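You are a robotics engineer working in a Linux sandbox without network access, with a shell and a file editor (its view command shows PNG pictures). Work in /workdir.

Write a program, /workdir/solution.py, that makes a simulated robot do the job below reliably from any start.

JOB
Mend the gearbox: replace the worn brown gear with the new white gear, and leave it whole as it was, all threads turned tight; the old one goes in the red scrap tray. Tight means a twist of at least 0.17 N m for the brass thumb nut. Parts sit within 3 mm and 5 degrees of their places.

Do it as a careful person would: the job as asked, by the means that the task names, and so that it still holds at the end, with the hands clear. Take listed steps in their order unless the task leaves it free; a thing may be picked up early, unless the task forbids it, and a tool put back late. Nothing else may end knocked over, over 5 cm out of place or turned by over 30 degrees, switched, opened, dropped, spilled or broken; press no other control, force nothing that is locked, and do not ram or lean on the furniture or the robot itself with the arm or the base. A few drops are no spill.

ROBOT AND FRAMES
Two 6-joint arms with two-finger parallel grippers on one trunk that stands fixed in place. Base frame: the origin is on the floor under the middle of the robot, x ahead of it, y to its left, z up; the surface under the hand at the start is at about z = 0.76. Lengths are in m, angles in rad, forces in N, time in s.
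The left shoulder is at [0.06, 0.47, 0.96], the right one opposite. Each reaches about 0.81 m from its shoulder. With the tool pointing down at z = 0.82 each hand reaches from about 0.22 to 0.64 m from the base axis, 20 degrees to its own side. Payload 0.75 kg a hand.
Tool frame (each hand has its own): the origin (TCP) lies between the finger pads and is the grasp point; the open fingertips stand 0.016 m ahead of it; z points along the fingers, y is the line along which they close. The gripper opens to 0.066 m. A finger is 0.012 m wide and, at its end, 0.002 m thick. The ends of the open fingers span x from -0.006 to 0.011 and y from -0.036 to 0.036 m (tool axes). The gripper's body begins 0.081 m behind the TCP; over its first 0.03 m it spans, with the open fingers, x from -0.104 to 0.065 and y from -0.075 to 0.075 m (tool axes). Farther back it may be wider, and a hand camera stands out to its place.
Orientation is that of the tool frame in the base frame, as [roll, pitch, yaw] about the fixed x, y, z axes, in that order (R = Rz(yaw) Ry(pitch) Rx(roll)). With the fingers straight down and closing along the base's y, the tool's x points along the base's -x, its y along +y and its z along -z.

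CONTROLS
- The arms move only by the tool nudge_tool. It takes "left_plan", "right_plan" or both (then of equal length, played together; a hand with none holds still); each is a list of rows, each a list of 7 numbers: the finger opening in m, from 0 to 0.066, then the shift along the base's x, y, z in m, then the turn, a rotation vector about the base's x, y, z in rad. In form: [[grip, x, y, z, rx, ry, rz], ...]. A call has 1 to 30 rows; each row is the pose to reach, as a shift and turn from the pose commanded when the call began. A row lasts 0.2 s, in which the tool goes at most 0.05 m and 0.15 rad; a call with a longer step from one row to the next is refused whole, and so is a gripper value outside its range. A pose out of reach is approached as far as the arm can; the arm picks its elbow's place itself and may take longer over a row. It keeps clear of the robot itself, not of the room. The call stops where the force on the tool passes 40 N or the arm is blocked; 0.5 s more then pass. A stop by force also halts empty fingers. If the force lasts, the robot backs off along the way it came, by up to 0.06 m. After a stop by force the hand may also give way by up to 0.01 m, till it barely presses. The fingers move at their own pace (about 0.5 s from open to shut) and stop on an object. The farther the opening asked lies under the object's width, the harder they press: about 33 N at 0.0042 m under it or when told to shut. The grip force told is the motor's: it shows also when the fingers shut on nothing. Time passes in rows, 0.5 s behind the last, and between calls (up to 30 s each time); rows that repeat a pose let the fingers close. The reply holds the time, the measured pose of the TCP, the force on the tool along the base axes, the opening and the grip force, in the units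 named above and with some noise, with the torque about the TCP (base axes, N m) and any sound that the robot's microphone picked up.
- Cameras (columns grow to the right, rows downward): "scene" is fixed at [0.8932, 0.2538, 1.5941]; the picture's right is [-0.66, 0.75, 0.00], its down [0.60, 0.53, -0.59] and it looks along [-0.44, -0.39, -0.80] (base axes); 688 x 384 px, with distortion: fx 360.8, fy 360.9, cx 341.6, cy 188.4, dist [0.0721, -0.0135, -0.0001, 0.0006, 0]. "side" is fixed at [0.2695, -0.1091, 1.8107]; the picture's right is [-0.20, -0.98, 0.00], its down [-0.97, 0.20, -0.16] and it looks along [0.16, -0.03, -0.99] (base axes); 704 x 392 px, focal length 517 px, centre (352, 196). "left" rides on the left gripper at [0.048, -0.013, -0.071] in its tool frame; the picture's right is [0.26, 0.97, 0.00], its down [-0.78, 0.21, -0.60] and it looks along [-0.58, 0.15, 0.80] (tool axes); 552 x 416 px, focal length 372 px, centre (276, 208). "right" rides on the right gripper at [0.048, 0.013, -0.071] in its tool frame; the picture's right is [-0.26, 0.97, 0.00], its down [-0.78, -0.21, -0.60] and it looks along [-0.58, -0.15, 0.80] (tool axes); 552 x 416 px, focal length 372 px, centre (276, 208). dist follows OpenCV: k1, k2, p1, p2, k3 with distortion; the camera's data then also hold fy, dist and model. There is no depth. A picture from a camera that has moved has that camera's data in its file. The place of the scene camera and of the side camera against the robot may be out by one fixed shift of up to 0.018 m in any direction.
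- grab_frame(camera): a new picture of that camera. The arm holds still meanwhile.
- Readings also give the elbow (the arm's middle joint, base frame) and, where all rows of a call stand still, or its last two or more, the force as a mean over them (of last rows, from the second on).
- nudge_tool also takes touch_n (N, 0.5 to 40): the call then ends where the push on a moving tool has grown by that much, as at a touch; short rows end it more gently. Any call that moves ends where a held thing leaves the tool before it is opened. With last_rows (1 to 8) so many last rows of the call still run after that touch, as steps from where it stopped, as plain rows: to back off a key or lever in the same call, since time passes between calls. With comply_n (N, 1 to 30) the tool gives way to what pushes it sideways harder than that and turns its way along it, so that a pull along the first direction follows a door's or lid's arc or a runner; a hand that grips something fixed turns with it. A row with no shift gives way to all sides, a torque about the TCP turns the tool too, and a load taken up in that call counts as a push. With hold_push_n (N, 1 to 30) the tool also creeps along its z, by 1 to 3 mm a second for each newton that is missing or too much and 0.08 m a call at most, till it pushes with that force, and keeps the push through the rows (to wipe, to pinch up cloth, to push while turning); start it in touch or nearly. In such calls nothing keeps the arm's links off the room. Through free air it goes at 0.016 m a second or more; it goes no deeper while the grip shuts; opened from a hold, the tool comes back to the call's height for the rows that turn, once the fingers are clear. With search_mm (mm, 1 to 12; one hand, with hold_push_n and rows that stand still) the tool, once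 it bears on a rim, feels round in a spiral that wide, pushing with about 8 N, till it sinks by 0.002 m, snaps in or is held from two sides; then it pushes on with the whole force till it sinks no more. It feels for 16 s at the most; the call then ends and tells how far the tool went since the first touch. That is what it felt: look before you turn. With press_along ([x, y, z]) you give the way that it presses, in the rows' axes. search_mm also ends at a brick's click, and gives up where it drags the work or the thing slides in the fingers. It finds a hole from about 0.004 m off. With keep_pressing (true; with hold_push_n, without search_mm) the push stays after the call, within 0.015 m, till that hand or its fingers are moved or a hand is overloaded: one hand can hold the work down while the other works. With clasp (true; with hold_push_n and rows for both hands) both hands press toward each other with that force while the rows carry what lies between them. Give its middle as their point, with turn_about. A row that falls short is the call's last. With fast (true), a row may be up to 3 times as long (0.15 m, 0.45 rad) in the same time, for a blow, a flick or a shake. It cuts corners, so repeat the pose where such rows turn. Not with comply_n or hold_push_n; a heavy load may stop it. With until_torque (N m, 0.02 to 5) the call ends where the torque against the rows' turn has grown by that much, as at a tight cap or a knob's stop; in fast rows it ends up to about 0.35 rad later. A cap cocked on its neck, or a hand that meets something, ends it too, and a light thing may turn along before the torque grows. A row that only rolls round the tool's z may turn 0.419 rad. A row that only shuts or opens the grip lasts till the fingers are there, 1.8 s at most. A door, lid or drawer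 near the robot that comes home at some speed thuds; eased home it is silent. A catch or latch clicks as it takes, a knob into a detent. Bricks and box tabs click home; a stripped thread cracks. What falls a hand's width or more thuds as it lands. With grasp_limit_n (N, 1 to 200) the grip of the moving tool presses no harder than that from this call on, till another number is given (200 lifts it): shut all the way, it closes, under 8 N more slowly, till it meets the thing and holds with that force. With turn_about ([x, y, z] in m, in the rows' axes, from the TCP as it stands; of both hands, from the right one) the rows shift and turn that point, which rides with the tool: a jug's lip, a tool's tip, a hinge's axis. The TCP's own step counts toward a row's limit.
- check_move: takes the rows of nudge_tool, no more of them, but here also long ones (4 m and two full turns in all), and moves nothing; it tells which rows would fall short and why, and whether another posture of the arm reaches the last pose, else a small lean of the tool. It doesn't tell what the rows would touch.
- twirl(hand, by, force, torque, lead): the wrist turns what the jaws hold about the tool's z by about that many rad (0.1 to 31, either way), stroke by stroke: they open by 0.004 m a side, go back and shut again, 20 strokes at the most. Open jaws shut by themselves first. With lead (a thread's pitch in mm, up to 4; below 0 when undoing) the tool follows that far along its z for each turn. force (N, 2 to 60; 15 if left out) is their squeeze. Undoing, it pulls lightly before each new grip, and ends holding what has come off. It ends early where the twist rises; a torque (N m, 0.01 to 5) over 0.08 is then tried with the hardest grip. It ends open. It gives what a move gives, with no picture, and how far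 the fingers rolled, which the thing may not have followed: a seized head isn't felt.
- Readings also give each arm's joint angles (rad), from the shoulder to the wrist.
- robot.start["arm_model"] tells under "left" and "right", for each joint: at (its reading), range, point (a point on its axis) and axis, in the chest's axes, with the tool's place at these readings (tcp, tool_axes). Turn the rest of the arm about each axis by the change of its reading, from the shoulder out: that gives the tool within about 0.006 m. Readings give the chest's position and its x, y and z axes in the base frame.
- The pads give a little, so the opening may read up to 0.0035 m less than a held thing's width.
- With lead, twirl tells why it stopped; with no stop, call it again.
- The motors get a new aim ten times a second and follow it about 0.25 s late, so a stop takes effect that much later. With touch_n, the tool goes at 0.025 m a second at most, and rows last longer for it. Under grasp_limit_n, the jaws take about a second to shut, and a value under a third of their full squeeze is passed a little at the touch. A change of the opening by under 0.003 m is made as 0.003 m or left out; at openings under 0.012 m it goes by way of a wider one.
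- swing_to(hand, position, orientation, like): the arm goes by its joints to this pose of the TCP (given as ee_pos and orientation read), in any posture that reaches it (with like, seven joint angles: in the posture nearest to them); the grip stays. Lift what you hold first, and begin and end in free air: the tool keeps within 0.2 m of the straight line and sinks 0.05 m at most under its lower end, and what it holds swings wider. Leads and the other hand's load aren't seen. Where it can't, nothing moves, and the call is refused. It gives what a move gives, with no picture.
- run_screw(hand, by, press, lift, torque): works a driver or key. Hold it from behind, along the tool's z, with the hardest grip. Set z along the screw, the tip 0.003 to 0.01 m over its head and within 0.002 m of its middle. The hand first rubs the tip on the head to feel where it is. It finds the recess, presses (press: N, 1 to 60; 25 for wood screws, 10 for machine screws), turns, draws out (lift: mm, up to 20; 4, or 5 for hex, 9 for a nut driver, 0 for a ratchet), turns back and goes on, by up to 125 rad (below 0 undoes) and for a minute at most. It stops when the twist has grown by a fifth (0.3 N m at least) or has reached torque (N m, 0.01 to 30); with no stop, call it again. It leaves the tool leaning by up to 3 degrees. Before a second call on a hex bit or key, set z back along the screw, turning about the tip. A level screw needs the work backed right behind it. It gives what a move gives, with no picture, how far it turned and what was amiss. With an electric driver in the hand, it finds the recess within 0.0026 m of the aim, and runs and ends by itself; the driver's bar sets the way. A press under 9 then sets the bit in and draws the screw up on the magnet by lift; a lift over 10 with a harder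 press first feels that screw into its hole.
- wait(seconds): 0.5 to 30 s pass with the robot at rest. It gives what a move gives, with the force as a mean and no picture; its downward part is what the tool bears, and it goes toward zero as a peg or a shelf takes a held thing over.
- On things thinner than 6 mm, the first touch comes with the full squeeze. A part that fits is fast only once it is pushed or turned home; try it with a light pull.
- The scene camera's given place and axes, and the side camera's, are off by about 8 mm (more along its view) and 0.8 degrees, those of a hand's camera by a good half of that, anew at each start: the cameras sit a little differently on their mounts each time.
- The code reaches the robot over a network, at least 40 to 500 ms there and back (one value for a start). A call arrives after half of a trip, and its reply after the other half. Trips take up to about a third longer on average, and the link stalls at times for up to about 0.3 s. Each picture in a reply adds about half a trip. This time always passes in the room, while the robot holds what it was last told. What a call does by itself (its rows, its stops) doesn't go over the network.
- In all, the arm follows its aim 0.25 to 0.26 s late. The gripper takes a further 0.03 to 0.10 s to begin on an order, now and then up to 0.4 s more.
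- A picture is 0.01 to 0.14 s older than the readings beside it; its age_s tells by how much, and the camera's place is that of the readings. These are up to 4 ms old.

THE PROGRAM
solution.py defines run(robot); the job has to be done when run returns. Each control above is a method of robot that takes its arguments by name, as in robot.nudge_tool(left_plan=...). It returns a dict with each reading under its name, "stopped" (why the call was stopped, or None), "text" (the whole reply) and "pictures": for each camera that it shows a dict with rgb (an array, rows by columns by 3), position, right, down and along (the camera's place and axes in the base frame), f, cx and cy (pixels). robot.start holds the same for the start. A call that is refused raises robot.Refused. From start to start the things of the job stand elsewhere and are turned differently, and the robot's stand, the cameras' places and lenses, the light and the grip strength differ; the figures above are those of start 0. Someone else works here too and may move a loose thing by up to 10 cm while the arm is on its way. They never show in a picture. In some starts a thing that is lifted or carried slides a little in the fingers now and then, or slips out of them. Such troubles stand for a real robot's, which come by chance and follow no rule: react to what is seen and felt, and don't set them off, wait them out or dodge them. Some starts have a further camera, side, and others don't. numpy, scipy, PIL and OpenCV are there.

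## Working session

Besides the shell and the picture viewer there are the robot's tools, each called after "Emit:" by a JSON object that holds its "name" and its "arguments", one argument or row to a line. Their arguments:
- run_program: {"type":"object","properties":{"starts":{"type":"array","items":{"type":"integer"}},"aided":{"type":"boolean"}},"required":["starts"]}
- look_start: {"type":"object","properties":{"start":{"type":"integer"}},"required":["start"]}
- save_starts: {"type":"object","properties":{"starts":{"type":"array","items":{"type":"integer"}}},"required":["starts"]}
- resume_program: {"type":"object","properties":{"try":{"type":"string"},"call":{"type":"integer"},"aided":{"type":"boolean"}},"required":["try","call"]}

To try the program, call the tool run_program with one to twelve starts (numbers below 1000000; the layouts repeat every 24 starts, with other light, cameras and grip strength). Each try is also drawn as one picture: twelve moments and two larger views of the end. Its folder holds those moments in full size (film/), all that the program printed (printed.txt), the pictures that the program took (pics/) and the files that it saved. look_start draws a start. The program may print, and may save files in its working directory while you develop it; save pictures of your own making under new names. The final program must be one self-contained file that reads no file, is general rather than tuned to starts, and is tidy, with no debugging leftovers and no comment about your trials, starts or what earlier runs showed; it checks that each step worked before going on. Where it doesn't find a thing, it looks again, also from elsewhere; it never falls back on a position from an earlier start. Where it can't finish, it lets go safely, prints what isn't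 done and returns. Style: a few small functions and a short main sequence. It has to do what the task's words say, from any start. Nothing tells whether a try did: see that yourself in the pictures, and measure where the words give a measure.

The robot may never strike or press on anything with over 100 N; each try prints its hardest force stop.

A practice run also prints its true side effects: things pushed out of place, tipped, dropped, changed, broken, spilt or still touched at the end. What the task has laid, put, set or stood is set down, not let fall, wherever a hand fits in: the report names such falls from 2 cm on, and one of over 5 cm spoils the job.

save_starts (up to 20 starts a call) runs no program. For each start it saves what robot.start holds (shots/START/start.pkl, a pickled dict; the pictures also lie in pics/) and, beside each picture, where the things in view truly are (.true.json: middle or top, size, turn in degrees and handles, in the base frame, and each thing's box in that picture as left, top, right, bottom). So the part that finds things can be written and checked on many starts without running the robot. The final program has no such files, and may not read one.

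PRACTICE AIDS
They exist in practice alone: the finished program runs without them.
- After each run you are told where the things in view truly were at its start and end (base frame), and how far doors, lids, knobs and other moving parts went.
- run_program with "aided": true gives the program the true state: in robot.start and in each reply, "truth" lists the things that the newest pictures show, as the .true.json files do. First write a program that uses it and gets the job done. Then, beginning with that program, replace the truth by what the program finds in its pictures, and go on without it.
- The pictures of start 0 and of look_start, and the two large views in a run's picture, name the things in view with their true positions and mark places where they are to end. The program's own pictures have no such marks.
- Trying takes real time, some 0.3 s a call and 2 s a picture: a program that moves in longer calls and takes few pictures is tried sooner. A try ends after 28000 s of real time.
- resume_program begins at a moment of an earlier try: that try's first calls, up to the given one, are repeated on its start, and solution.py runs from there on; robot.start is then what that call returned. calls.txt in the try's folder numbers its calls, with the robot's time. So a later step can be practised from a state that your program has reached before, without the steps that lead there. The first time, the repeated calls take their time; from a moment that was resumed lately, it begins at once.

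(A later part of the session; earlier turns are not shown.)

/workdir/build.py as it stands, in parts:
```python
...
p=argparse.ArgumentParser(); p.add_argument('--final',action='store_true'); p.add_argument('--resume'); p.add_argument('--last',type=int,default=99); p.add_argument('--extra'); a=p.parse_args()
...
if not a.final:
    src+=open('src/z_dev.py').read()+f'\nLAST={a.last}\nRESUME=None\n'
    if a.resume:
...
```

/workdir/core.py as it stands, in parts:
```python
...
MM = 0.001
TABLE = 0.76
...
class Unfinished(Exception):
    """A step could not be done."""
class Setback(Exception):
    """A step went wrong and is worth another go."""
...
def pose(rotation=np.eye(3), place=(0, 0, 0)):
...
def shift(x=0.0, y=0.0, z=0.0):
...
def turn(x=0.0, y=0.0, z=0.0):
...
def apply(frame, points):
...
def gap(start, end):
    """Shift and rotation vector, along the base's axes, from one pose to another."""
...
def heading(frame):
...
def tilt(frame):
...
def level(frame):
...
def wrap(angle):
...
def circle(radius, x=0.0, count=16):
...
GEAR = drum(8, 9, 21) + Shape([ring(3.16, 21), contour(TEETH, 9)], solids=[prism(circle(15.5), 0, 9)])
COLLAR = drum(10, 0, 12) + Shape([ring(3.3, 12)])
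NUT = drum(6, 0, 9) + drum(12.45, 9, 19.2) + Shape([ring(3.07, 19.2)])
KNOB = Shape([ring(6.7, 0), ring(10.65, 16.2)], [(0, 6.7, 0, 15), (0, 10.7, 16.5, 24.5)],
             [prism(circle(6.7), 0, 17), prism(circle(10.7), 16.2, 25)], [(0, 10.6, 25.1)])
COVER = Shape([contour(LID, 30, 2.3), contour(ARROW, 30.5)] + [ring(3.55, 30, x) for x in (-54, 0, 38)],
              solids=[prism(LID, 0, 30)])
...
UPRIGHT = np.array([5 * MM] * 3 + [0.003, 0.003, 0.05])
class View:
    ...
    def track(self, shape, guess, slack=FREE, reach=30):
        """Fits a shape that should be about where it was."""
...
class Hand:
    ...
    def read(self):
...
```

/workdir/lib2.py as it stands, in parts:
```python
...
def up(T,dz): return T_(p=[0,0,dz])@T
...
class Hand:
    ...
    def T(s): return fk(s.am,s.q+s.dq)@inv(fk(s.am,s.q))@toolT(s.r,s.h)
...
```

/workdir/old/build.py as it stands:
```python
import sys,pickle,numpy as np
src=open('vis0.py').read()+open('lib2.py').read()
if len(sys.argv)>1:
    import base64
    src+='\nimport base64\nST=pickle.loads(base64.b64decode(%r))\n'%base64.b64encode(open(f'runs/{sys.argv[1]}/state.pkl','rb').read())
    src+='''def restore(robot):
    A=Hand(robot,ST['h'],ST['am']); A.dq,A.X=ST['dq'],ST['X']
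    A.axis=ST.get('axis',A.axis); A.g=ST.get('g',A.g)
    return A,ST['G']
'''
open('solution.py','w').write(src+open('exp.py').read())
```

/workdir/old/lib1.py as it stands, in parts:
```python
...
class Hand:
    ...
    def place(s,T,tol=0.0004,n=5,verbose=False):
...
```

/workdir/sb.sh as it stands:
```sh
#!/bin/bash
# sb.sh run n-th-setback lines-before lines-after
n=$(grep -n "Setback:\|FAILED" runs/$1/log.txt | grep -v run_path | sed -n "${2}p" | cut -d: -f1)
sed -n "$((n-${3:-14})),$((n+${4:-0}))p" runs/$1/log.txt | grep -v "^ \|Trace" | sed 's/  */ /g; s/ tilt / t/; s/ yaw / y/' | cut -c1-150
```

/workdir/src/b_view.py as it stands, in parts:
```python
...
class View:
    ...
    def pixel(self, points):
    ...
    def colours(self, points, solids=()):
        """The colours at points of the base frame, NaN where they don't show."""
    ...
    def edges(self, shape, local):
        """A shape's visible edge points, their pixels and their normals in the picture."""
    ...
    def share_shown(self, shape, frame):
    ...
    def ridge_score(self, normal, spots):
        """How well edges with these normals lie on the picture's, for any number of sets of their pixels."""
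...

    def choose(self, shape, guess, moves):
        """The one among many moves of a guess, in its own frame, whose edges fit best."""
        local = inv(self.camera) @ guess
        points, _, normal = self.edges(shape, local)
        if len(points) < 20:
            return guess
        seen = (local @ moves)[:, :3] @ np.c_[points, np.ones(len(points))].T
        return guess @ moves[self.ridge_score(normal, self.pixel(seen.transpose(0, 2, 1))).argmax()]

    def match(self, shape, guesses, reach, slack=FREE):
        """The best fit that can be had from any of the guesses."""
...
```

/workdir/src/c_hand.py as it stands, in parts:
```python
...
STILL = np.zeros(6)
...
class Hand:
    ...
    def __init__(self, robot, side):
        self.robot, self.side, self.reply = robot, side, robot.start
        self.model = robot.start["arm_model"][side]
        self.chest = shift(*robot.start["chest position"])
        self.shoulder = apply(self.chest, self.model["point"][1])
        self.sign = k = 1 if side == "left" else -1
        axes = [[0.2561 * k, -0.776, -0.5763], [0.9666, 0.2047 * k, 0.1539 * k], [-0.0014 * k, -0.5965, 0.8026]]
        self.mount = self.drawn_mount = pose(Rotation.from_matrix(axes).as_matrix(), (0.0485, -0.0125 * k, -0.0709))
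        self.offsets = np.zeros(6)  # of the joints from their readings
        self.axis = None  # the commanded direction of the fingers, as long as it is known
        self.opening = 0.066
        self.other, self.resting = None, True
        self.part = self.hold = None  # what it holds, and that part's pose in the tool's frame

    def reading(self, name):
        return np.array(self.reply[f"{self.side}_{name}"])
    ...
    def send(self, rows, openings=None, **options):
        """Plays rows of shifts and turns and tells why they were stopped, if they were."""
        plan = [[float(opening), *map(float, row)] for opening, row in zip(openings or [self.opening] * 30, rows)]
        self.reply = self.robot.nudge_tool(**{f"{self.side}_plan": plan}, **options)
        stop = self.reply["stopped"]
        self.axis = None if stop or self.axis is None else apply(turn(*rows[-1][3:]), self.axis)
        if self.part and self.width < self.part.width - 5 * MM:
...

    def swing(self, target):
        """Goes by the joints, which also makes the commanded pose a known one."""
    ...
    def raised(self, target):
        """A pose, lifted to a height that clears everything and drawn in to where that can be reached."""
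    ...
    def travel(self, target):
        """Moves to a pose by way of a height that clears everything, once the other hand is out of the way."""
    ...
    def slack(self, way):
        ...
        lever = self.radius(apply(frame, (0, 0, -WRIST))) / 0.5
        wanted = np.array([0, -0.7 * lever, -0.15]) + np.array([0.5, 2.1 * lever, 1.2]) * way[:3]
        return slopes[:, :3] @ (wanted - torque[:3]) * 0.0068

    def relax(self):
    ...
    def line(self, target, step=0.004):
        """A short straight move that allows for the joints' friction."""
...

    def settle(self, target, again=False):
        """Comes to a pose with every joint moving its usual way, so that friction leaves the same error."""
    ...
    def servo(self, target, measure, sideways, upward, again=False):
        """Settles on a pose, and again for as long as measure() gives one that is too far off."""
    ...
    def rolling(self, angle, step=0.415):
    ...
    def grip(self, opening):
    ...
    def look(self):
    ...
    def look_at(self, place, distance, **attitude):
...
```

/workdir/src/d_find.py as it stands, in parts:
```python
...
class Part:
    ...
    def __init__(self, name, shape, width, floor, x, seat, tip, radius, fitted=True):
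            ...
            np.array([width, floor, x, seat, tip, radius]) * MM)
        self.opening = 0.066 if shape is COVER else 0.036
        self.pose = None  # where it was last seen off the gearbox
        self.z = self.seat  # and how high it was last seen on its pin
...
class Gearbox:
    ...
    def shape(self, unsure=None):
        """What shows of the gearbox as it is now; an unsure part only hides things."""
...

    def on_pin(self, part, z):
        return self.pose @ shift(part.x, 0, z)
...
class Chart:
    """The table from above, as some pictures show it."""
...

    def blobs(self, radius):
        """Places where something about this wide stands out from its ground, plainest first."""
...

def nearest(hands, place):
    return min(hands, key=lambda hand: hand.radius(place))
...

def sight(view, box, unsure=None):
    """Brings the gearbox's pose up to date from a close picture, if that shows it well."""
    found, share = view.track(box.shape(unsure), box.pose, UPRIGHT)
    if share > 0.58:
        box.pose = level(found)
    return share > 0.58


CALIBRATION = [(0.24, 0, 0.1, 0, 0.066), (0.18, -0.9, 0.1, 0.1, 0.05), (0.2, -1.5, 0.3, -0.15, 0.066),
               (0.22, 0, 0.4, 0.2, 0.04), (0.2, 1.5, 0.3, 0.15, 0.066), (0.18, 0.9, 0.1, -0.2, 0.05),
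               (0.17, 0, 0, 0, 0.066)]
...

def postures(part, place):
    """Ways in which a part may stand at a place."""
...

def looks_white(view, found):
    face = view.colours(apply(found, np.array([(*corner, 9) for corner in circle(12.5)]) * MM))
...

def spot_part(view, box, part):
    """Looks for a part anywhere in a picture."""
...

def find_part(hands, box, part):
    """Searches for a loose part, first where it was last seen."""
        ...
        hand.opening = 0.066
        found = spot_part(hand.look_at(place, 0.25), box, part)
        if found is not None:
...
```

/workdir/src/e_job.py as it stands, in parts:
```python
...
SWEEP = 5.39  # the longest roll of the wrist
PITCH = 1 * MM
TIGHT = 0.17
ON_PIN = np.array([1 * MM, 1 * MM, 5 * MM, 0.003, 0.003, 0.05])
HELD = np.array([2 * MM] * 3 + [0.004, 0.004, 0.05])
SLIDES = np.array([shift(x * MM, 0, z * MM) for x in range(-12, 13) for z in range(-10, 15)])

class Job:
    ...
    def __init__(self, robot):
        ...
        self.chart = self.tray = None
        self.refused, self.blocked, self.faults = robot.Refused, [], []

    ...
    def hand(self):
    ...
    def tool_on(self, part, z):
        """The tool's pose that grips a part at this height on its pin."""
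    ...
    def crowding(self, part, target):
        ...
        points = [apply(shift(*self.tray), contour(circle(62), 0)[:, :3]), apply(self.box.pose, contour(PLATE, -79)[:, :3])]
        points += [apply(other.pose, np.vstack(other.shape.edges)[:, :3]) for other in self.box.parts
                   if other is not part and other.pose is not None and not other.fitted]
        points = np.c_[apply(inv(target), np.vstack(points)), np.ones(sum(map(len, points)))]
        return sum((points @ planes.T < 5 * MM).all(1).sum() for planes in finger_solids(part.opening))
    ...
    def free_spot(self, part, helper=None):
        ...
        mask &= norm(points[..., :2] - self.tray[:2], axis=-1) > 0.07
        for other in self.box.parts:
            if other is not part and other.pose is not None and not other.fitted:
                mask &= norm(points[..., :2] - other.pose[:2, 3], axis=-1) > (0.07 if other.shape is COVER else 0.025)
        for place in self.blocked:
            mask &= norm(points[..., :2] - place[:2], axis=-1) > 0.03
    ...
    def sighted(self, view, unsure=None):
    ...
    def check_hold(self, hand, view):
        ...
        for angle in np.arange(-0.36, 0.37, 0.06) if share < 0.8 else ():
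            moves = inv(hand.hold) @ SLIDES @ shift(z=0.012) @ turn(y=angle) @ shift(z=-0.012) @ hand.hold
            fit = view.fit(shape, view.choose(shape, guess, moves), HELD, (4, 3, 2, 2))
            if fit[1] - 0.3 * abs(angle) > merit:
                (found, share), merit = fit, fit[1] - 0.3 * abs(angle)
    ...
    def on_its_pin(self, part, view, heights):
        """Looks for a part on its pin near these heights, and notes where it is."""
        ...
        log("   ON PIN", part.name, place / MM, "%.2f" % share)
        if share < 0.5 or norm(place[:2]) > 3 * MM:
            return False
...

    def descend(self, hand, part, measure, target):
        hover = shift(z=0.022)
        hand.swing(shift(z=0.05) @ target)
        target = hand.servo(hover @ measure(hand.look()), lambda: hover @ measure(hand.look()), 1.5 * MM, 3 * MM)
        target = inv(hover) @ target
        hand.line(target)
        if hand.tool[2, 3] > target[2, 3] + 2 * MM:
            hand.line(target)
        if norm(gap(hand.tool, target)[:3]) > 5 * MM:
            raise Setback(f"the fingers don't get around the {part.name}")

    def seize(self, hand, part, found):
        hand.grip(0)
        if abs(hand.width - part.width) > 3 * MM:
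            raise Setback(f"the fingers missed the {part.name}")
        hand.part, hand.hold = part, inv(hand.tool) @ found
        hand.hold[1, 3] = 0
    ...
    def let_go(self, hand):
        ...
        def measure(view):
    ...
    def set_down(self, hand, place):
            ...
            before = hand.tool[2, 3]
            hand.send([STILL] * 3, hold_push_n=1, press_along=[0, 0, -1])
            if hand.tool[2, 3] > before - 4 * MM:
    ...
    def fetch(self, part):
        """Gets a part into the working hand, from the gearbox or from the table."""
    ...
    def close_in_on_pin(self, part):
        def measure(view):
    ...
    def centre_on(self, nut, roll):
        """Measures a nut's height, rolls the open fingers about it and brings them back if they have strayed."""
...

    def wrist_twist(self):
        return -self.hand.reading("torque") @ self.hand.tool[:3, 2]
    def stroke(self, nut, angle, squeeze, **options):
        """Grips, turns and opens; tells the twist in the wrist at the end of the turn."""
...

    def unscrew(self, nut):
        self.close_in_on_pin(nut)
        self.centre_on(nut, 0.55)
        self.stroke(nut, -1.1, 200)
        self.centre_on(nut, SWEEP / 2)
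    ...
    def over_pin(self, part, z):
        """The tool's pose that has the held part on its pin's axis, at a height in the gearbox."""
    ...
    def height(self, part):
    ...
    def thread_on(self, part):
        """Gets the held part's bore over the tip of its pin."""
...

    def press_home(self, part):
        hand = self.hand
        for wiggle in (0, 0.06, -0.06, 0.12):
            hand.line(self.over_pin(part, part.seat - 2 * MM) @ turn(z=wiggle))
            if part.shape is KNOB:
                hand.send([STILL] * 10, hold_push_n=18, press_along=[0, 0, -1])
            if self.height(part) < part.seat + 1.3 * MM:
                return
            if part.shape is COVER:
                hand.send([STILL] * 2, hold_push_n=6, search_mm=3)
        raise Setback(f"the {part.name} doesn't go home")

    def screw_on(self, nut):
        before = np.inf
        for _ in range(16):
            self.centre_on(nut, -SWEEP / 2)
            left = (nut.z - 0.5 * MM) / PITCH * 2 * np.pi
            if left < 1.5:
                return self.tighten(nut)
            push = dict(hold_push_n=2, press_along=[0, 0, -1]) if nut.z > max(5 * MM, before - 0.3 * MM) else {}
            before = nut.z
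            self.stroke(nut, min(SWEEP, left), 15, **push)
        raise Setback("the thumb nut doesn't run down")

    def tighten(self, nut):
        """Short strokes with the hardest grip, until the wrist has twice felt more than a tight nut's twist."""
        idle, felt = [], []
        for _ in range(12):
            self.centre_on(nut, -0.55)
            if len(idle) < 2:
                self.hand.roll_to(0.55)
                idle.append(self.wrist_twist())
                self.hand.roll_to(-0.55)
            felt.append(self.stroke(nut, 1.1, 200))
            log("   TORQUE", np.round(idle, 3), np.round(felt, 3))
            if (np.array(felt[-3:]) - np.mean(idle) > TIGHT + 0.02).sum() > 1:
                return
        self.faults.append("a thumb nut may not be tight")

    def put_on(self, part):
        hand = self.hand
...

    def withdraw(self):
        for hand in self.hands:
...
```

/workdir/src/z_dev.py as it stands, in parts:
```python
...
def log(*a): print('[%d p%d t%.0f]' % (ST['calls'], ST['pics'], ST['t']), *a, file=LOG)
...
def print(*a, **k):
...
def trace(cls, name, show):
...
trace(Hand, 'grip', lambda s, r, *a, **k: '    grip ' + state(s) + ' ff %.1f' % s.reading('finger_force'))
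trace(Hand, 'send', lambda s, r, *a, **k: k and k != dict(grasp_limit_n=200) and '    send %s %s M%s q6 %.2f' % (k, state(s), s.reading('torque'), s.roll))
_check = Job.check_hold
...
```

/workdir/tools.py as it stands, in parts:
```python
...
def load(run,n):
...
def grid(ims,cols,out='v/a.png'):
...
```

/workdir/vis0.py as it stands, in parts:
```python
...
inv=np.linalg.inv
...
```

```bash
cd /workdir && cp -r src old/src_023 && python - <<'E'
import re
def sub(f,a,b):
    s=open(f).read(); assert s.count(a)==1,(f,a,s.count(a)); open(f,'w').write(s.replace(a,b))
sub('src/b_view.py','''    def choose(self, shape, guess, moves):
        """The one among many moves of a guess, in its own frame, whose edges fit best."""
        local = inv(self.camera) @ guess
        points, _, normal = self.edges(shape, local)
        if len(points) < 20:
            return guess
        seen = (local @ moves)[:, :3] @ np.c_[points, np.ones(len(points))].T
        return guess @ moves[self.ridge_score(normal, self.pixel(seen.transpose(0, 2, 1))).argmax()]
''','''    def choose(self, shape, guesses):
        """The one among many like poses whose edges fit best, and how well."""
        local = inv(self.camera) @ guesses
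        points, _, normal = self.edges(shape, local[len(local) // 2])
        if len(points) < 20:
            return guesses[0], 0.0
        seen = local[:, :3] @ np.c_[points, np.ones(len(points))].T
        scores = self.ridge_score(normal, self.pixel(seen.transpose(0, 2, 1)))
        return guesses[scores.argmax()], scores.max() * len(points) / (len(points) + 30)
''')
sub('src/e_job.py','''            moves = inv(hand.hold) @ SLIDES @ shift(z=0.012) @ turn(y=angle) @ shift(z=-0.012) @ hand.hold
            fit = view.fit(shape, view.choose(shape, guess, moves), HELD, (4, 3, 2, 2))
''','''            guesses = hand.tool @ SLIDES @ shift(z=0.012) @ turn(y=angle) @ shift(z=-0.012) @ hand.hold
            fit = view.fit(shape, view.choose(shape, guesses)[0], HELD, (4, 3, 2, 2))
''')
sub('src/e_job.py','for x in range(-12, 13) for z in range(-10, 15)])','for x in range(-12, 13) for z in range(-12, 13)])')
s=open('src/d_find.py').read()
a=s.index('    def blobs(self'); b=s.index('def nearest(')
s=s[:a].rstrip()+'\n\n\n'+s[b:]
a=s.index('def postures('); b=s.index('def looks_white')
s=s[:a]+'''def postures(part):
    """Ways in which a part may rest on the table, or against a peg."""
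    if part.shape is COVER:
        return [turn(z=a) @ shift(8 * MM) for a in np.arange(48) * np.pi / 24]
    leans = np.arange(8) * np.pi / 4 if part.shape is GEAR else ()
    return [turn()] + [shift(z=0.008) @ turn(0.38 * np.cos(a), 0.38 * np.sin(a)) for a in leans]


'''+s[b:]
a=s.index('def spot_part('); b=s.index('def find_part')
s=s[:a]+'''TILE = np.array([shift(x * MM, y * MM) for x in range(-24, 25, 3) for y in range(-24, 25, 3)])


def spot_part(view, box, part):
    """Looks for a part all over a picture, tile by tile; gives its likeliest pose and how well that fits."""
    places = Chart().points[::16, ::16].reshape(-1, 3)
    places = places[norm(places - view.camera[:3, 3], axis=1) < 1.7 * (view.camera[2, 3] - TABLE)]
    places = places[~np.isnan(view.colours(places + [0, 0, 0.015])[:, 0])]
    guesses = [view.choose(part.shape, TILE @ shift(*place) @ posture) for place in places for posture in postures(part)]
    best = None, 0.0
    for guess, _ in sorted(guesses, key=lambda guess: -guess[1])[:30]:
        found, share = view.match(part.shape, [guess], 3)
        share *= min(1, 1.3 * view.share_shown(part.shape, found))
        taken = any(norm(found[:2, 3] - other.pose[:2, 3]) < 0.01 for other in box.loose(part) if other.shape is part.shape)
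        if share > best[1] and not taken and abs(found[2, 3] - TABLE - 0.004) < 0.02 and (
                part.shape is not GEAR or looks_white(view, found) == (part is box.new)):
            best = found, share
    return best


'''+s[b:]
s=s.replace('''    def on_pin(self, part, z):''','''    def loose(self, but):
        """The other parts that are known to lie about."""
        return [part for part in self.parts if part is not but and part.pose is not None and not part.fitted]

    def on_pin(self, part, z):''')
open('src/d_find.py','w').write(s)
E
python build.py
cat > /tmp/s1.py <<'E'
import sys,glob,time,random; sys.path.insert(0,'/workdir')
from tools import *
cv2.setNumThreads(1)
names={'knob':'pull knob','thumb nut':'brass thumb nut','cover':'gearbox cover','collar':'clutch collar','worn gear':'worn','new gear':'new white gear'}
random.seed(1)
want=sys.argv[1].split(','); N=int(sys.argv[2])
files=sorted(glob.glob('runs/02[23]_*/v*.pkl')); random.shuffle(files)
box=Gearbox()
for part in [box.knob,box.nuts[0],box.cover,box.collar,box.worn,box.new]:
    if part.name not in want: continue
    pos=[];neg=[];T=[]
    for f in files:
        if len(pos)>=N and len(neg)>=N//2: break
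        d=pickle.load(open(f,'rb'))
        if d['part'] or d['box'] is None or not 0.13<d['camera'][2,3]-TABLE<0.30: continue
        run,n=f.split('/')[1],int(f[-7:-4])
        if n<12: continue
        ts=[t for t in d['truth'] if names[part.name] in t['name'] and 'centre' in t and t['centre'][2]<0.8]
        if (len(pos)>=N and ts) or (not ts and len(neg)>=N//2): continue
        v,d=load(run,n)
        vis=[t for t in ts if v.share_shown(part.shape,shift(*t['centre'][:2],TABLE)@turn(z=np.radians(t['yaw'])))>0.8 and norm(t['centre']-v.camera[:3,3])<min(.3,1.5*(v.camera[2,3]-TABLE))]
        if ts and not vis: continue
        t0=time.time(); found,share=spot_part(v,box,part); T.append(time.time()-t0)
        if ts:
            e=min(norm(found[:2,3]-t['centre'][:2]) for t in ts) if found is not None else 9
            ok=e<0.025
            if part.shape is COVER and ok: ok=abs(wrap(heading(found)-np.radians(ts[0]['yaw'])))<.2
            pos.append((share,ok,run,n,norm(vis[0]['centre']-v.camera[:3,3])))
        else: neg.append((share,run,n))
    print(part.name,'time %.1f'%np.mean(T),'right',sum(p[1] for p in pos),'of',len(pos),'shares',np.sort([p[0] for p in pos if p[1]]))
    print('   wrong',[(round(float(p[0]),2),p[2][:3]+p[2][9:],p[3],round(float(p[4]),2)) for p in pos if not p[1]])
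    print('   neg',[(round(float(s),2),r[:3]+r[9:],n) for s,r,n in sorted(neg)[::-1][:5]],flush=True)
E
(timeout 550 python /tmp/s1.py "knob,thumb nut,collar,worn gear" 30 > /tmp/o1 2>&1 &  timeout 550 python /tmp/s1.py "cover,new gear" 20 > /tmp/o2 2>&1; wait); cat /tmp/o1 /tmp/o2
```

```text
knob time 0.3 right 22 of 22 shares [0.34 0.38 0.46 0.7  0.7  0.74 0.75 0.76 0.77 0.77 0.78 0.78 0.78 0.79 0.8  0.8  0.8  0.83 0.84 0.86 0.86 0.86]
   wrong []
   neg [(0.55, '02218', 19), (0.53, '0239', 19), (0.5, '0238', 204), (0.49, '0222', 20), (0.49, '0220', 29)]
thumb nut time 0.2 right 30 of 30 shares [0.76 0.79 0.8  0.81 0.84 0.84 0.84 0.84 0.84 0.84 0.85 0.85 0.85 0.85 0.85 0.86 0.86 0.86 0.86 0.86 0.86 0.86 0.87 0.87 0.87 0.88 0.88 0.89 0.89 0.91]
   wrong []
   neg [(0.52, '02218', 185), (0.49, '0220', 29), (0.49, '02218', 18), (0.45, '0222', 20), (0.44, '0222', 18)]
collar time 0.2 right 9 of 9 shares [0.66 0.82 0.83 0.83 0.84 0.86 0.87 0.87 0.87]
   wrong []
   neg [(0.67, '0234', 113), (0.62, '0222', 20), (0.58, '0221', 94), (0.57, '0239', 21), (0.57, '0233', 91)]
worn gear time 0.9 right 29 of 30 shares [0.48 0.48 0.49 0.71 0.71 0.73 0.75 0.76 0.76 0.76 0.77 0.77 0.77 0.78 0.79 0.79 0.79 0.79 0.79 0.79 0.79 0.79 0.79 0.8  0.8  0.8  0.81 0.81 0.81]
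   wrong [(0.23, '0237', 89, 0.13)]
   neg [(0.41, '0235', 204), (0.41, '0234', 74), (0.41, '0235', 182), (0.38, '0233', 87), (0.31, '0234', 77)]
cover time 1.1 right 20 of 20 shares [0.94 0.94 0.95 0.95 0.95 0.96 0.96 0.96 0.97 0.97 0.97 0.97 0.97 0.97 0.97 0.97 0.97 0.97 0.97 0.98]
   wrong []
   neg [(0.49, '02310', 19), (0.48, '0239', 21), (0.44, '0235', 204), (0.41, '0220', 79), (0.4, '02218', 18)]
new gear time 0.9 right 20 of 20 shares [0.42 0.71 0.78 0.81 0.82 0.83 0.84 0.89 0.89 0.89 0.9  0.9  0.9  0.91 0.91 0.92 0.92 0.93 0.95 0.95]
   wrong []
   neg [(0.68, '02218', 185), (0.66, '0234', 113), (0.42, '0235', 204), (0.37, '0235', 219), (0.3, '02218', 207)]
```

```bash
cd /workdir && sed -i 's/for p in pos if not p\[1\]\])/for p in pos if not p[1] or p[0]<.65])/' /tmp/s1.py && (timeout 550 python /tmp/s1.py "knob,worn gear" 30 > /tmp/o1 2>&1 &  timeout 550 python /tmp/s1.py "new gear" 60 > /tmp/o2 2>&1; wait); grep wrong /tmp/o1 /tmp/o2
```

```text
/tmp/o1:   wrong [(0.34, '0221', 106, 0.17), (0.38, '0222', 33, 0.16), (0.46, '0222', 184, 0.17)]
/tmp/o1:   wrong [(0.48, '0222', 170, 0.28), (0.49, '02218', 188, 0.29), (0.23, '0237', 89, 0.13), (0.48, '0222', 177, 0.28)]
/tmp/o2:   wrong [(0.42, '02218', 21, 0.13), (0.94, '0235', 19, 0.25), (0.41, '02218', 73, 0.29), (0.41, '0233', 26, 0.29)]
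```

```bash
cd /workdir && cat > /tmp/s2.py <<'E'
import sys; sys.path.insert(0,'/workdir')
from tools import *
box=Gearbox(); ims=[]
for run,n,part in [('022_start1',106,box.knob),('022_start2',33,box.knob),('022_start2',184,box.knob),('023_start7',89,box.worn),('022_start18',21,box.new),('023_start5',19,box.new),('023_start4',113,box.collar),('022_start18',185,box.new),('023_start3',26,box.new)]:
    v,d=load(run,n); f,s=spot_part(v,box,part); im=v.rgb[:,:,::-1].copy()
    for u in v.edges(part.shape,inv(v.camera)@f)[1]: cv2.circle(im,tuple((u*16).astype(int)),8,(0,255,0),-1,cv2.LINE_AA,4)
    cv2.putText(im,'%s %.2f'%(part.name,s),(5,400),0,.8,(0,255,255),2); ims.append(im); print(run,n,f[:3,3]*1000,np.degrees(tilt(f)),[(t['centre'],t['tilt']) for t in d['truth'] if part.name.split()[0] in t['name']])
grid(ims,3)
E
python /tmp/s2.py
```

```text
022_start1 106 [313.61  56.62 752.38] 0.9670832038382972 [([0.317, 0.058, 0.77], 76)]
022_start2 33 [ 406.11 -398.3   754.72] 2.6283731031820605 [([0.401, -0.399, 0.773], 180)]
022_start2 184 [ 405.79 -397.83  755.89] 2.2815166630590387 [([0.401, -0.399, 0.773], 180)]
023_start7 89 [351.91  74.9  767.6 ] 22.1891731145173 [([0.31, 0.101, 0.774], 0)]
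022_start18 21 [401.3  129.8  767.85] 16.8996459712197 [([0.408, 0.127, 0.779], 0)]
023_start5 19 [637.06  42.66 771.02] 38.428944824061446 [([0.397, 0.061, 0.776], 20)]
023_start4 113 [485.99 135.15 765.17] 2.464801864614561 [([0.46, 0.145, 0.835], 0)]
022_start18 185 [ 382.4  -182.2   760.88] 1.9171438865735324 [([0.529, -0.09, 0.818], 0)]
023_start3 26 [304.44  17.97 758.6 ] 18.516847530480238 [([0.308, 0.015, 0.77], 0)]
```

View /workdir/v/a.png

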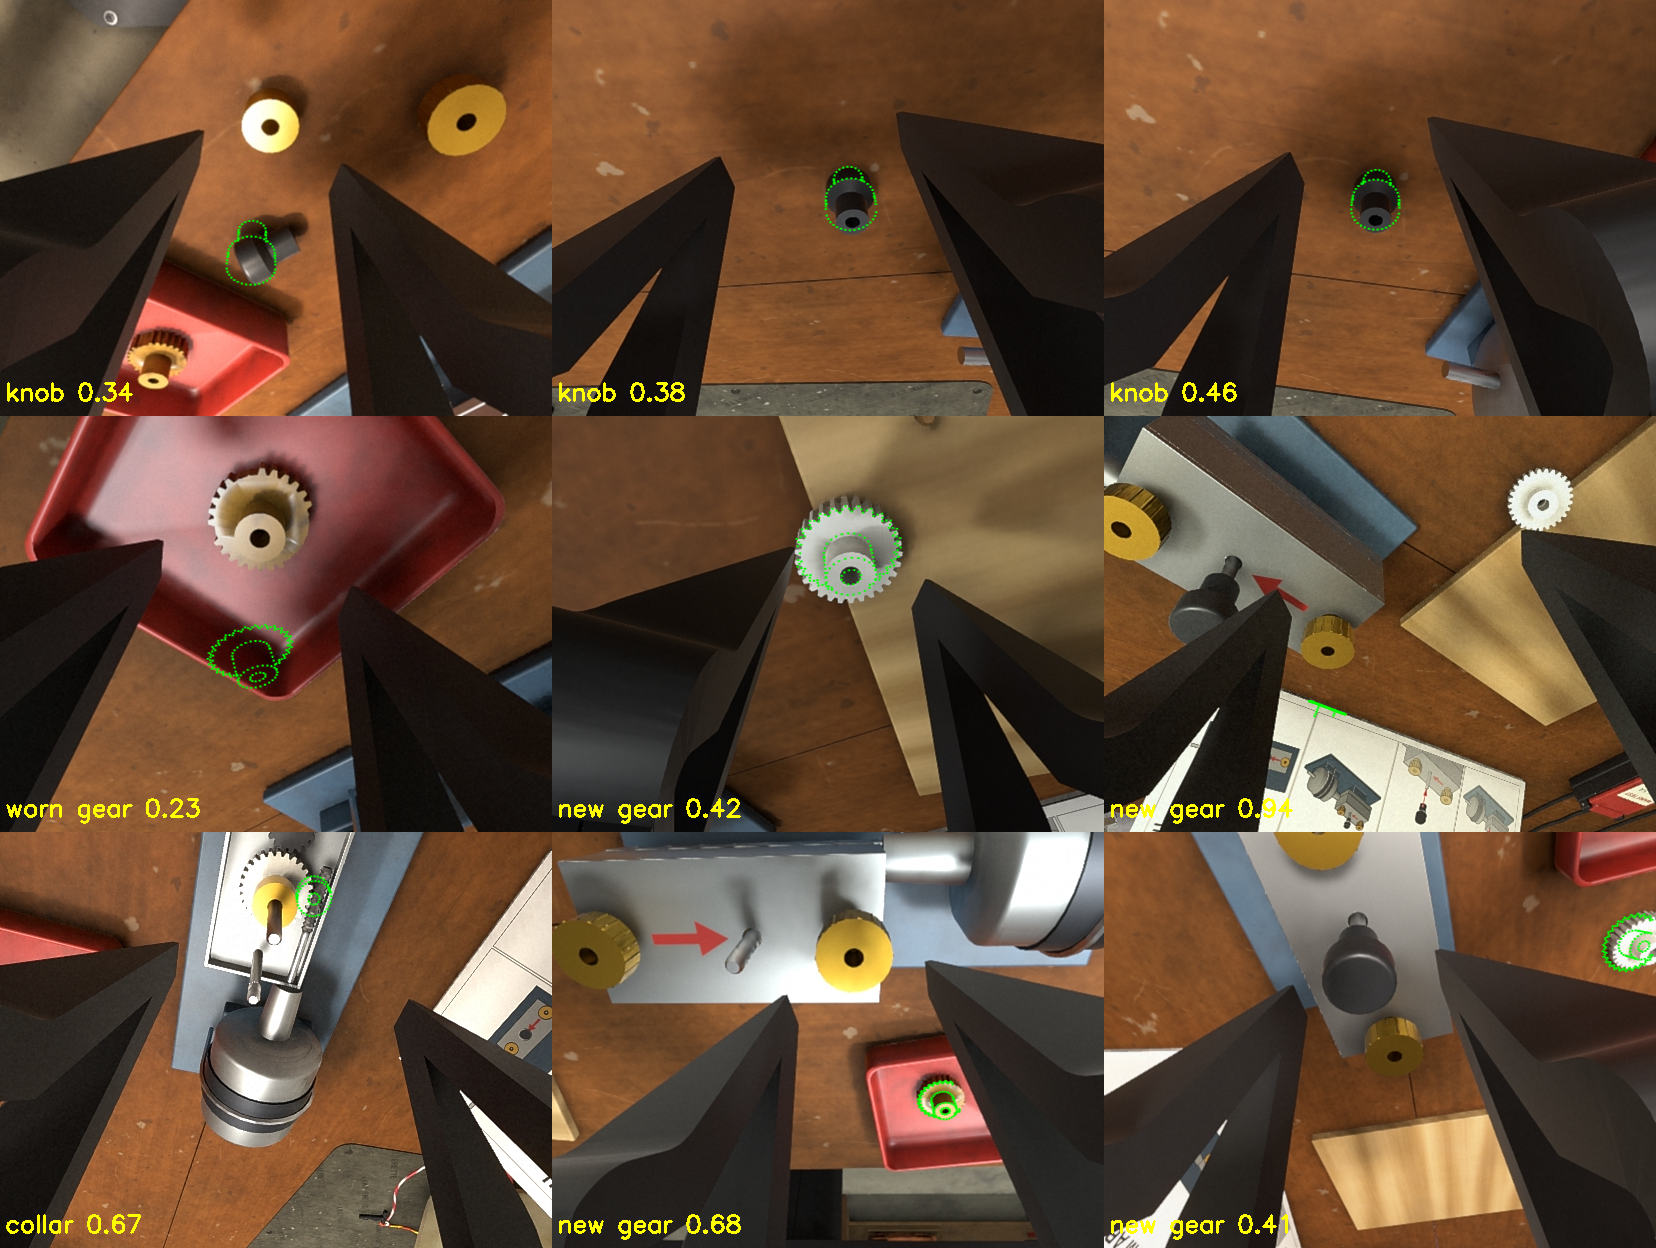

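```bash
cd /workdir && ./sb.sh 023_start5 1 14 0 | cut -c1-125; ./sb.sh 023_start9 1 6 0 | cut -c1-125; cat > /tmp/c1.py <<'E'
import sys,glob,random; sys.path.insert(0,'/workdir')
from tools import *
cv2.setNumThreads(1)
random.seed(1); files=sorted(glob.glob('runs/02[23]_*/v*.pkl')); R={}
for f in files:
    d=pickle.load(open(f,'rb'))
    if int(f[-7:-4])<12: continue
    run,n=f.split('/')[1],int(f[-7:-4])
    for t in d['truth']:
        if 'gear' in t['name'] and 'gearbox' not in t['name'] and t['centre'][2]<0.79 and norm(t['centre']-d['camera'][:3,3])<.27:
            v,_=load(run,n); g=shift(*t['centre'])@shift(z=-.013)
            if v.share_shown(GEAR,g)<.8: continue
            p,s=v.match(GEAR,[g],25)
            if s<.6: continue
            face=v.colours(apply(p,np.array([(*c,9) for c in circle(12.5)])*MM))
            r=face.min(1)/face.max(1)
            R.setdefault((t['name'][:4],run[2:3]+run[9:]),[]).append((np.nanmedian(r),np.nanpercentile(r,20)))
for k in sorted(R): a=np.array(R[k]); print(k,len(a),a.min(0),a.max(0))
E
python /tmp/c1.py
```

```text
[391 p120 t718] hold [ 1.58 -0.26 30.97] t[-5.01 0.45]
[392 p120 t721] settle miss [-0.1 0.6 -1.6] r G [ 8.6 -0.2 34.9] z[-5. -0.6] F[2.4 2.2 3.1] w55.3
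[393 p121 t721] fit COVER 0.88 at [484.2 -80.8 848.3] t0.1 y-99.9
[393 p121 t721] hold [ 1.56 -0.28 30.96] t[-4.98 0.49]
[394 p121 t724] line miss [-0.1 0.3 3.5] r G [ 8.9 -0.1 29.5] z[-5. -0.4] F[-4.3 -2.9 1.2] w55.3
[395 p121 t727] line miss [-0.3 0. 5.7] r G [ 9.2 -0.4 4.7] z[-5.5 0. ] F[ 7.6 5.9 11.4] w55.3
[396 p121 t744] send {'hold_push_n': 6, 'search_mm': 3} r G [ 9.5 -0.7 4.3] z[-6.1 0.7] F[15.1 12.1 6.9] w55.3 M[-0.36 0.12 0
[397 p121 t746] line miss [-0. 0.3 5.7] r G [ 8.8 -0.1 4.7] z[-4.6 -0.5] F[-0.8 -5. 5. ] w55.3
[398 p121 t764] send {'hold_push_n': 6, 'search_mm': 3} r G [ 9. -0.3 3.6] z[-6.8 2. ] F[ 8. 3.1 10. ] w55.5 M[-0.29 -0.05 1.
[399 p121 t765] line miss [0.9 1.4 8.2] r G [7.6 0.6 7.2] z[-5.9 -0.9] F[-16.4 -12.5 -0.3] w55.3
[400 p121 t775] STOP stopped in row 2 (right hand): it sank and bears again, or is held from two sides; the commanded pose is
[400 p121 t775] send {'hold_push_n': 6, 'search_mm': 3} r G [6.4 0.6 2.8] z[-5.9 -1.5] F[10.1 9.9 5.2] w55.4 M[-0.42 0.14 -0.
[401 p121 t776] line miss [1. 4.5 4.9] r G [4.6 0.2 3.9] z[-5.5 0.7] F[13.4 8.2 -7.7] w55.4
[402 p121 t795] send {'hold_push_n': 6, 'search_mm': 3} r G [3.6 0.3 1.6] z[-7.8 4.3] F[15.4 8.6 7.6] w57.3 M[-0.42 0.05 1.22
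[402 p121 t795] Setback: the cover doesn't go home
[71 p30 t153] track box 0.82 at [469.6 -63.8 843.2] t0.2 y-84.5
[72 p30 t156] settle miss [-1.4 -2.1 -4.8] r G [10.9 -1.6 63. ] z[-3.9 -0.3] F[-7.4 -6.6 0.3] w35.9
[73 p31 t156] track box 0.81 at [469.9 -65.1 841.9] t0.1 y-84.6
[74 p31 t160] settle miss [0.5 1.4 1.9] r G [ 7.5 0.6 69.6] z[-4.2 0.4] F[3.7 2.3 3.6] w35.9
[75 p32 t160] track box 0.77 at [470.1 -65.4 842. ] t0.2 y-84.5
[76 p32 t163] line miss [-3.1 -1. -4.3] r G [ 9.6 -3.2 41.4] z[-3.6 -0.5] F[-6.6 -5.7 -0.7] w35.9
[76 p32 t163] Setback: the fingers don't get around the knob
('new ', '20') 3 [0.97 0.94] [0.99 0.98]
('new ', '21') 4 [0.8  0.79] [0.98 0.88]
('new ', '218') 8 [0.95 0.95] [1. 1.]
('new ', '22') 7 [0.89 0.88] [0.99 0.98]
('new ', '310') 8 [0.92 0.88] [1.   0.99]
('new ', '33') 7 [0.88 0.84] [1.   0.99]
('new ', '34') 7 [0.86 0.83] [0.88 0.86]
('new ', '35') 3 [0.96 0.92] [1.   0.99]
('new ', '36') 7 [0.92 0.85] [1.   0.98]
('new ', '38') 8 [0.87 0.82] [1.   0.99]
('new ', '39') 12 [0.94 0.93] [1. 1.]
('worn', '20') 1 [0.42 0.38] [0.42 0.38]
('worn', '21') 1 [0.5  0.39] [0.5  0.39]
('worn', '218') 1 [0.42 0.38] [0.42 0.38]
('worn', '22') 7 [0.38 0.36] [0.51 0.44]
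('worn', '310') 1 [0.39 0.37] [0.39 0.37]
('worn', '33') 2 [0.31 0.3 ] [0.35 0.34]
('worn', '34') 1 [0.43 0.35] [0.43 0.35]
('worn', '35') 1 [0.33 0.32] [0.33 0.32]
('worn', '36') 1 [0.43 0.39] [0.43 0.39]
('worn', '38') 2 [0.35 0.33] [0.35 0.34]
('worn', '39') 3 [0.38 0.36] [0.54 0.41]
```

```bash
cd /workdir && grep -h "ON PIN cover" runs/02[23]*/log.txt | sed 's/.*ON PIN//' | tr '\n' ';'; echo; cat > /tmp/ed.py <<'E'
def sub(f,a,b):
    f='/workdir/src/'+f; s=open(f).read(); assert s.count(a)==1,(f,a,s.count(a)); open(f,'w').write(s.replace(a,b))
def block(f,start,end,new):
    f='/workdir/src/'+f; s=open(f).read(); assert s.count(start)==1,(start,s.count(start)); a=s.index(start); b=s.index(end,a+1) if end else len(s)
    open(f,'w').write(s[:a]+new+s[b:])
E
python - <<'E'
import sys; sys.path.insert(0,'/tmp')
from ed import *
# --- hand
sub('c_hand.py','''        self.part = self.hold = None  # what it holds, and that part's pose in the tool's frame
''','''        self.part = self.hold = None  # what it holds, and that part's pose in the tool's frame
        self.heard = ""  # the sounds since it last took hold of something
''')
sub('c_hand.py','''        stop = self.reply["stopped"]
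''','''        self.heard += self.reply.get("heard") or ""
        stop = self.reply["stopped"]
''')
sub('c_hand.py','''        wanted = np.array([0, -0.7 * lever, -0.15]) + np.array([0.5, 2.1 * lever, 1.2]) * way[:3]
        return slopes[:, :3] @ (wanted - torque[:3]) * 0.0068
''','''        middle, friction = np.array([0, -0.7 * lever, -0.15]), np.array([0.5, 2.1 * lever, 1.2])
        return slopes[:, :3] @ (friction * (way[:3] - np.clip((torque[:3] - middle) / friction, -2, 2))) * 0.0068
''')
sub('c_hand.py','''    def settle(self, target, again=False):''','''    def press(self, force, rows=3):
        self.send([STILL] * rows, hold_push_n=force, press_along=[0, 0, -1])

    def settle(self, target, again=False):''')
# --- find
sub('d_find.py','''        self.opening = 0.066 if shape is COVER else 0.036
''','''        self.opening = 0.066 if shape is COVER else 0.046 if x < 0 else 0.036
''')
block('d_find.py','def sight(view','CALIBRATION =','''def sight(view, box, unsure=None):
    """Brings the gearbox's pose up to date from a close picture, if that shows it well."""
    found, share = view.track(box.shape(unsure), box.pose, UPRIGHT)
    sure = share > (0.47 if norm(gap(box.pose, found)[:3]) < 4 * MM else 0.6)
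    if sure:
        box.pose = level(found)
    return sure


''')
block('d_find.py','def postures(','TILE =','''def postures(part):
    """Ways in which a part may rest: on the table, on something flat, or against a peg."""
    if part.shape is COVER:
        return [turn(z=a) @ shift(8 * MM) for a in np.arange(48) * np.pi / 24]
    leans = [turn(0.38 * np.cos(a), 0.38 * np.sin(a)) for a in np.arange(8 * (part.shape is GEAR)) * np.pi / 4]
    return [shift(z=-0.002), shift(z=0.007)] + [shift(z=0.006) @ lean for lean in leans]


def looks_white(view, found):
    face = view.colours(apply(found, np.array([(*corner, 9) for corner in circle(12.5)]) * MM))
    return not np.isnan(face).all() and np.nanpercentile(face.min(1) / face.max(1), 20) > 0.53


''')
block('d_find.py','    for guess, _ in sorted(guesses','def find_part','''    for guess, _ in sorted(guesses, key=lambda guess: -guess[1])[:30]:
        found, share = view.match(part.shape, [guess], 3)
        share *= min(1, 1.3 * view.share_shown(part.shape, found))
        if part.shape is GEAR and looks_white(view, found) != (part is box.new):
            share -= 0.25
        taken = any(norm(found[:2, 3] - other.pose[:2, 3]) < 0.01 for other in box.loose(part) if other.shape is part.shape)
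        if share > best[1] and not taken and abs(found[2, 3] - TABLE - 0.004) < 0.02 and tilt(inv(guess) @ found) < 0.25:
            best = found, share
    return best


''')
block('d_find.py','        found = spot_part(hand.look_at(place, 0.25)',None,'''        first, share = spot_part(hand.look_at(place, 0.25), box, part)
        if share > 0.55:
            found, share = spot_part(hand.look_at(first[:3, 3], 0.2 if part.shape is COVER else 0.15), box, part)
            if share > 0.62 and norm(found[:2, 3] - first[:2, 3]) < 0.04:
                part.pose = found
                return
    raise Unfinished(f"the {part.name} can't be found")
''')
# --- job
sub('e_job.py','''        points += [apply(other.pose, np.vstack(other.shape.edges)[:, :3]) for other in self.box.parts
                   if other is not part and other.pose is not None and not other.fitted]
''','''        points += [apply(other.pose, np.vstack(other.shape.edges)[:, :3]) for other in self.box.loose(part)]
''')
sub('e_job.py','''        for other in self.box.parts:
            if other is not part and other.pose is not None and not other.fitted:
                mask &= norm(points[..., :2] - other.pose[:2, 3], axis=-1) > (0.07 if other.shape is COVER else 0.025)
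''','''        for other in self.box.loose(part):
            mask &= norm(points[..., :2] - other.pose[:2, 3], axis=-1) > (0.07 if other.shape is COVER else 0.025)
''')
sub('e_job.py','if share < 0.5 or norm(place[:2]) > 3 * MM:','if share < (0.65 if part.shape is COVER else 0.5) or norm(place[:2]) > 3 * MM:')
block('e_job.py','    def descend(self','    def seize(','''    def descend(self, hand, part, measure, target):
        hover = shift(z=0.022)
        if part.shape is NUT and part.fitted:
            hand.swing(shift(z=0.05) @ target)
        target = hand.servo(hover @ measure(hand.look()), lambda: hover @ measure(hand.look()), 1.5 * MM, 3 * MM)
        target = inv(hover) @ target
        for leeway in np.array([2, 3, 4]) * MM:
            hand.line(target)
            miss = gap(hand.tool, target)
            if norm(miss[:2]) < leeway + 1 * MM and -leeway < miss[2] < leeway + 1.5 * MM:
                return
        raise Setback(f"the fingers don't get around the {part.name}")

''')
sub('e_job.py','hand.part, hand.hold = part, inv(hand.tool) @ found','hand.part, hand.hold, hand.heard = part, inv(hand.tool) @ found, ""')
sub('e_job.py','hand.send([STILL] * 3, hold_push_n=1, press_along=[0, 0, -1])','hand.press(1)')
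sub('e_job.py','''                        return
                    hand.line(target)
''','''                        return
                    if norm(miss[:2]) > 7 * MM:
                        break
                    hand.line(target)
''')
block('e_job.py','    def wrist_twist(','    def unscrew(','''    def stroke(self, nut, angle, squeeze, pace=0.415, **options):
        """Grips, turns and opens; tells whether the twist ended the turn."""
        hand, rows = self.hand, self.hand.rolling(angle, pace)
        stop = hand.send([STILL] + rows + rows[-1:] * 2, [0] * (len(rows) + 3), grasp_limit_n=squeeze, **options)
        hand.grip(nut.opening)
        return "torque grew" in (stop or "")

''')
sub('e_job.py','self.stroke(nut, -1.1, 200)','self.stroke(nut, -1.1, 200, 0.2)')
block('e_job.py','    def press_home(','    def withdraw(','''    def press_home(self, part):
        for wiggle in (0, 0.06, -0.06, 0.12):
            self.hand.line(self.over_pin(part, part.seat - 2 * MM) @ turn(z=0 if part.shape is COVER else wiggle))
            if self.height(part) < part.seat + (2 if part.shape in (GEAR, COLLAR) else 4.5) * MM:
                return
        raise Setback(f"the {part.name} doesn't go home")

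    def snap_on(self):
        for force in (22, 26, 30):
            if "snap" not in self.hand.heard:
                self.hand.press(force, 10)
                self.hand.press(1, 6)
        if "snap" not in self.hand.heard:
            raise Setback("the knob doesn't snap on")

    def screw_on(self, nut):
        before = np.inf
        for _ in range(14):
            self.centre_on(nut, -SWEEP / 2)
            if nut.z < 2.4 * MM:
                return self.tighten(nut)
            push = dict(hold_push_n=2, press_along=[0, 0, -1]) if nut.z > max(5 * MM, before - 0.3 * MM) else {}
            before = nut.z
            self.stroke(nut, SWEEP, 15, **push)
        raise Setback("the thumb nut doesn't run down")

    def tighten(self, nut):
        """Turns with the hardest grip until more than a tight nut's twist has stopped the wrist twice, then nips up."""
        stops = 0
        for _ in range(18):
            angle, pace, torque = ((2.7, 0.1, 1.15), (0.7, 0.05, 1.15), (0.3, 0.04, 1.7))[stops]
            self.centre_on(nut, -angle / 2)
            stopped = self.stroke(nut, angle, 200, pace, until_torque=torque * TIGHT)
            log("   TIGHTEN", stops, stopped, "%.2f" % (self.hand.roll + angle / 2))
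            if stops == 2:
                return
            stops += stopped
        raise Setback("the thumb nut doesn't get tight")

    def put_on(self, part):
        hand = self.hand
        if part.fitted:
            self.close_in_on_pin(part)
            if part.shape is not NUT:
                self.seize(hand, part, self.box.on_pin(part, part.z))
        else:
            if part.shape is COVER:
                hand.travel(hand.raised(self.tool_on(part, 0.03)))
                self.sighted(hand.look())
            self.fetch(part)
            self.thread_on(part)
        if part.shape is not NUT:
            self.press_home(part)
        if part.shape is KNOB:
            self.snap_on()
        part.fitted = True
        if hand.part:
            part.z = self.height(part)
            self.let_go(hand)
        if part.shape is NUT:
            self.screw_on(part)
        hand.line(shift(z=0.04) @ hand.tool)
        if not self.on_its_pin(part, hand.look(), [part.seat]) or part.z > part.seat + 3 * MM:
            raise Setback(f"the {part.name} is not in its place")
        part.z = part.seat

''')
sub('e_job.py','self.refused, self.blocked, self.faults = robot.Refused, [], []','self.refused, self.blocked = robot.Refused, []')
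sub('e_job.py','PITCH = 1 * MM\n','')
sub('z_dev.py',"trace(Hand, 'send', lambda s, r, *a, **k: k and k != dict(grasp_limit_n=200)","trace(Hand, 'send', lambda s, r, *a, **k: k and k != dict(grasp_limit_n=200)")
E
python build.py; python -c "import core"; grep -n "heard" runs/023_start4/log.txt | head -3
```

```text
 cover [ -1.58  -0.28 -31.96] 0.86; cover [ -1.37   0.54 -31.76] 0.81; cover [-1.41 -1.59  1.48] 0.41; cover [-0.82  2.01  4.3 ] 0.53; cover [-0.73  2.31  5.34] 0.47; cover [ -0.39  -0.52 -30.52] 0.80; cover [  1.75  -3.42 -24.2 ] 0.35; cover [  1.3    3.52 -21.59] 0.38; cover [ -1.55   3.33 -32.82] 0.37; cover [ -1.57   0.46 -31.89] 0.75; cover [  1.16   0.56 -28.92] 0.79; cover [ -0.29   0.03 -30.01] 0.87; cover [ -0.47   0.11 -31.29] 0.91; cover [ -1.12   0.69 -31.82] 0.74; cover [  0.06   0.43 -30.21] 0.73;
87:[56 p26 t107]       SOUND ['heard: pop'] [('heard', 'pop')]
879:[765 p210 t1486]       SOUND ['heard: snap'] [('heard', 'snap')]
```

```bash
cd /workdir && python - <<'E'
import sys; sys.path.insert(0,'/tmp')
from ed import *
sub('e_job.py','hand.part, hand.hold, hand.heard = part, inv(hand.tool) @ found, ""','hand.part, hand.hold = part, inv(hand.tool) @ found')
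sub('c_hand.py','self.heard = ""  # the sounds since it last took hold of something','self.heard = ""  # all sounds so far')
block('e_job.py','    def snap_on(','    def screw_on(','''    def snapped(self):
        return "snap" in self.hand.heard.rpartition("pop")[2]

    def snap_on(self):
        for force in (22, 26, 30):
            if not self.snapped():
                self.hand.press(force, 10)
                self.hand.press(1, 6)
        if not self.snapped():
            raise Setback("the knob doesn't snap on")

''')
sub('e_job.py','((2.7, 0.1, 1.15)','((2.6, 0.1, 1.15)')
E
python build.py
```

```text
(no output)
```

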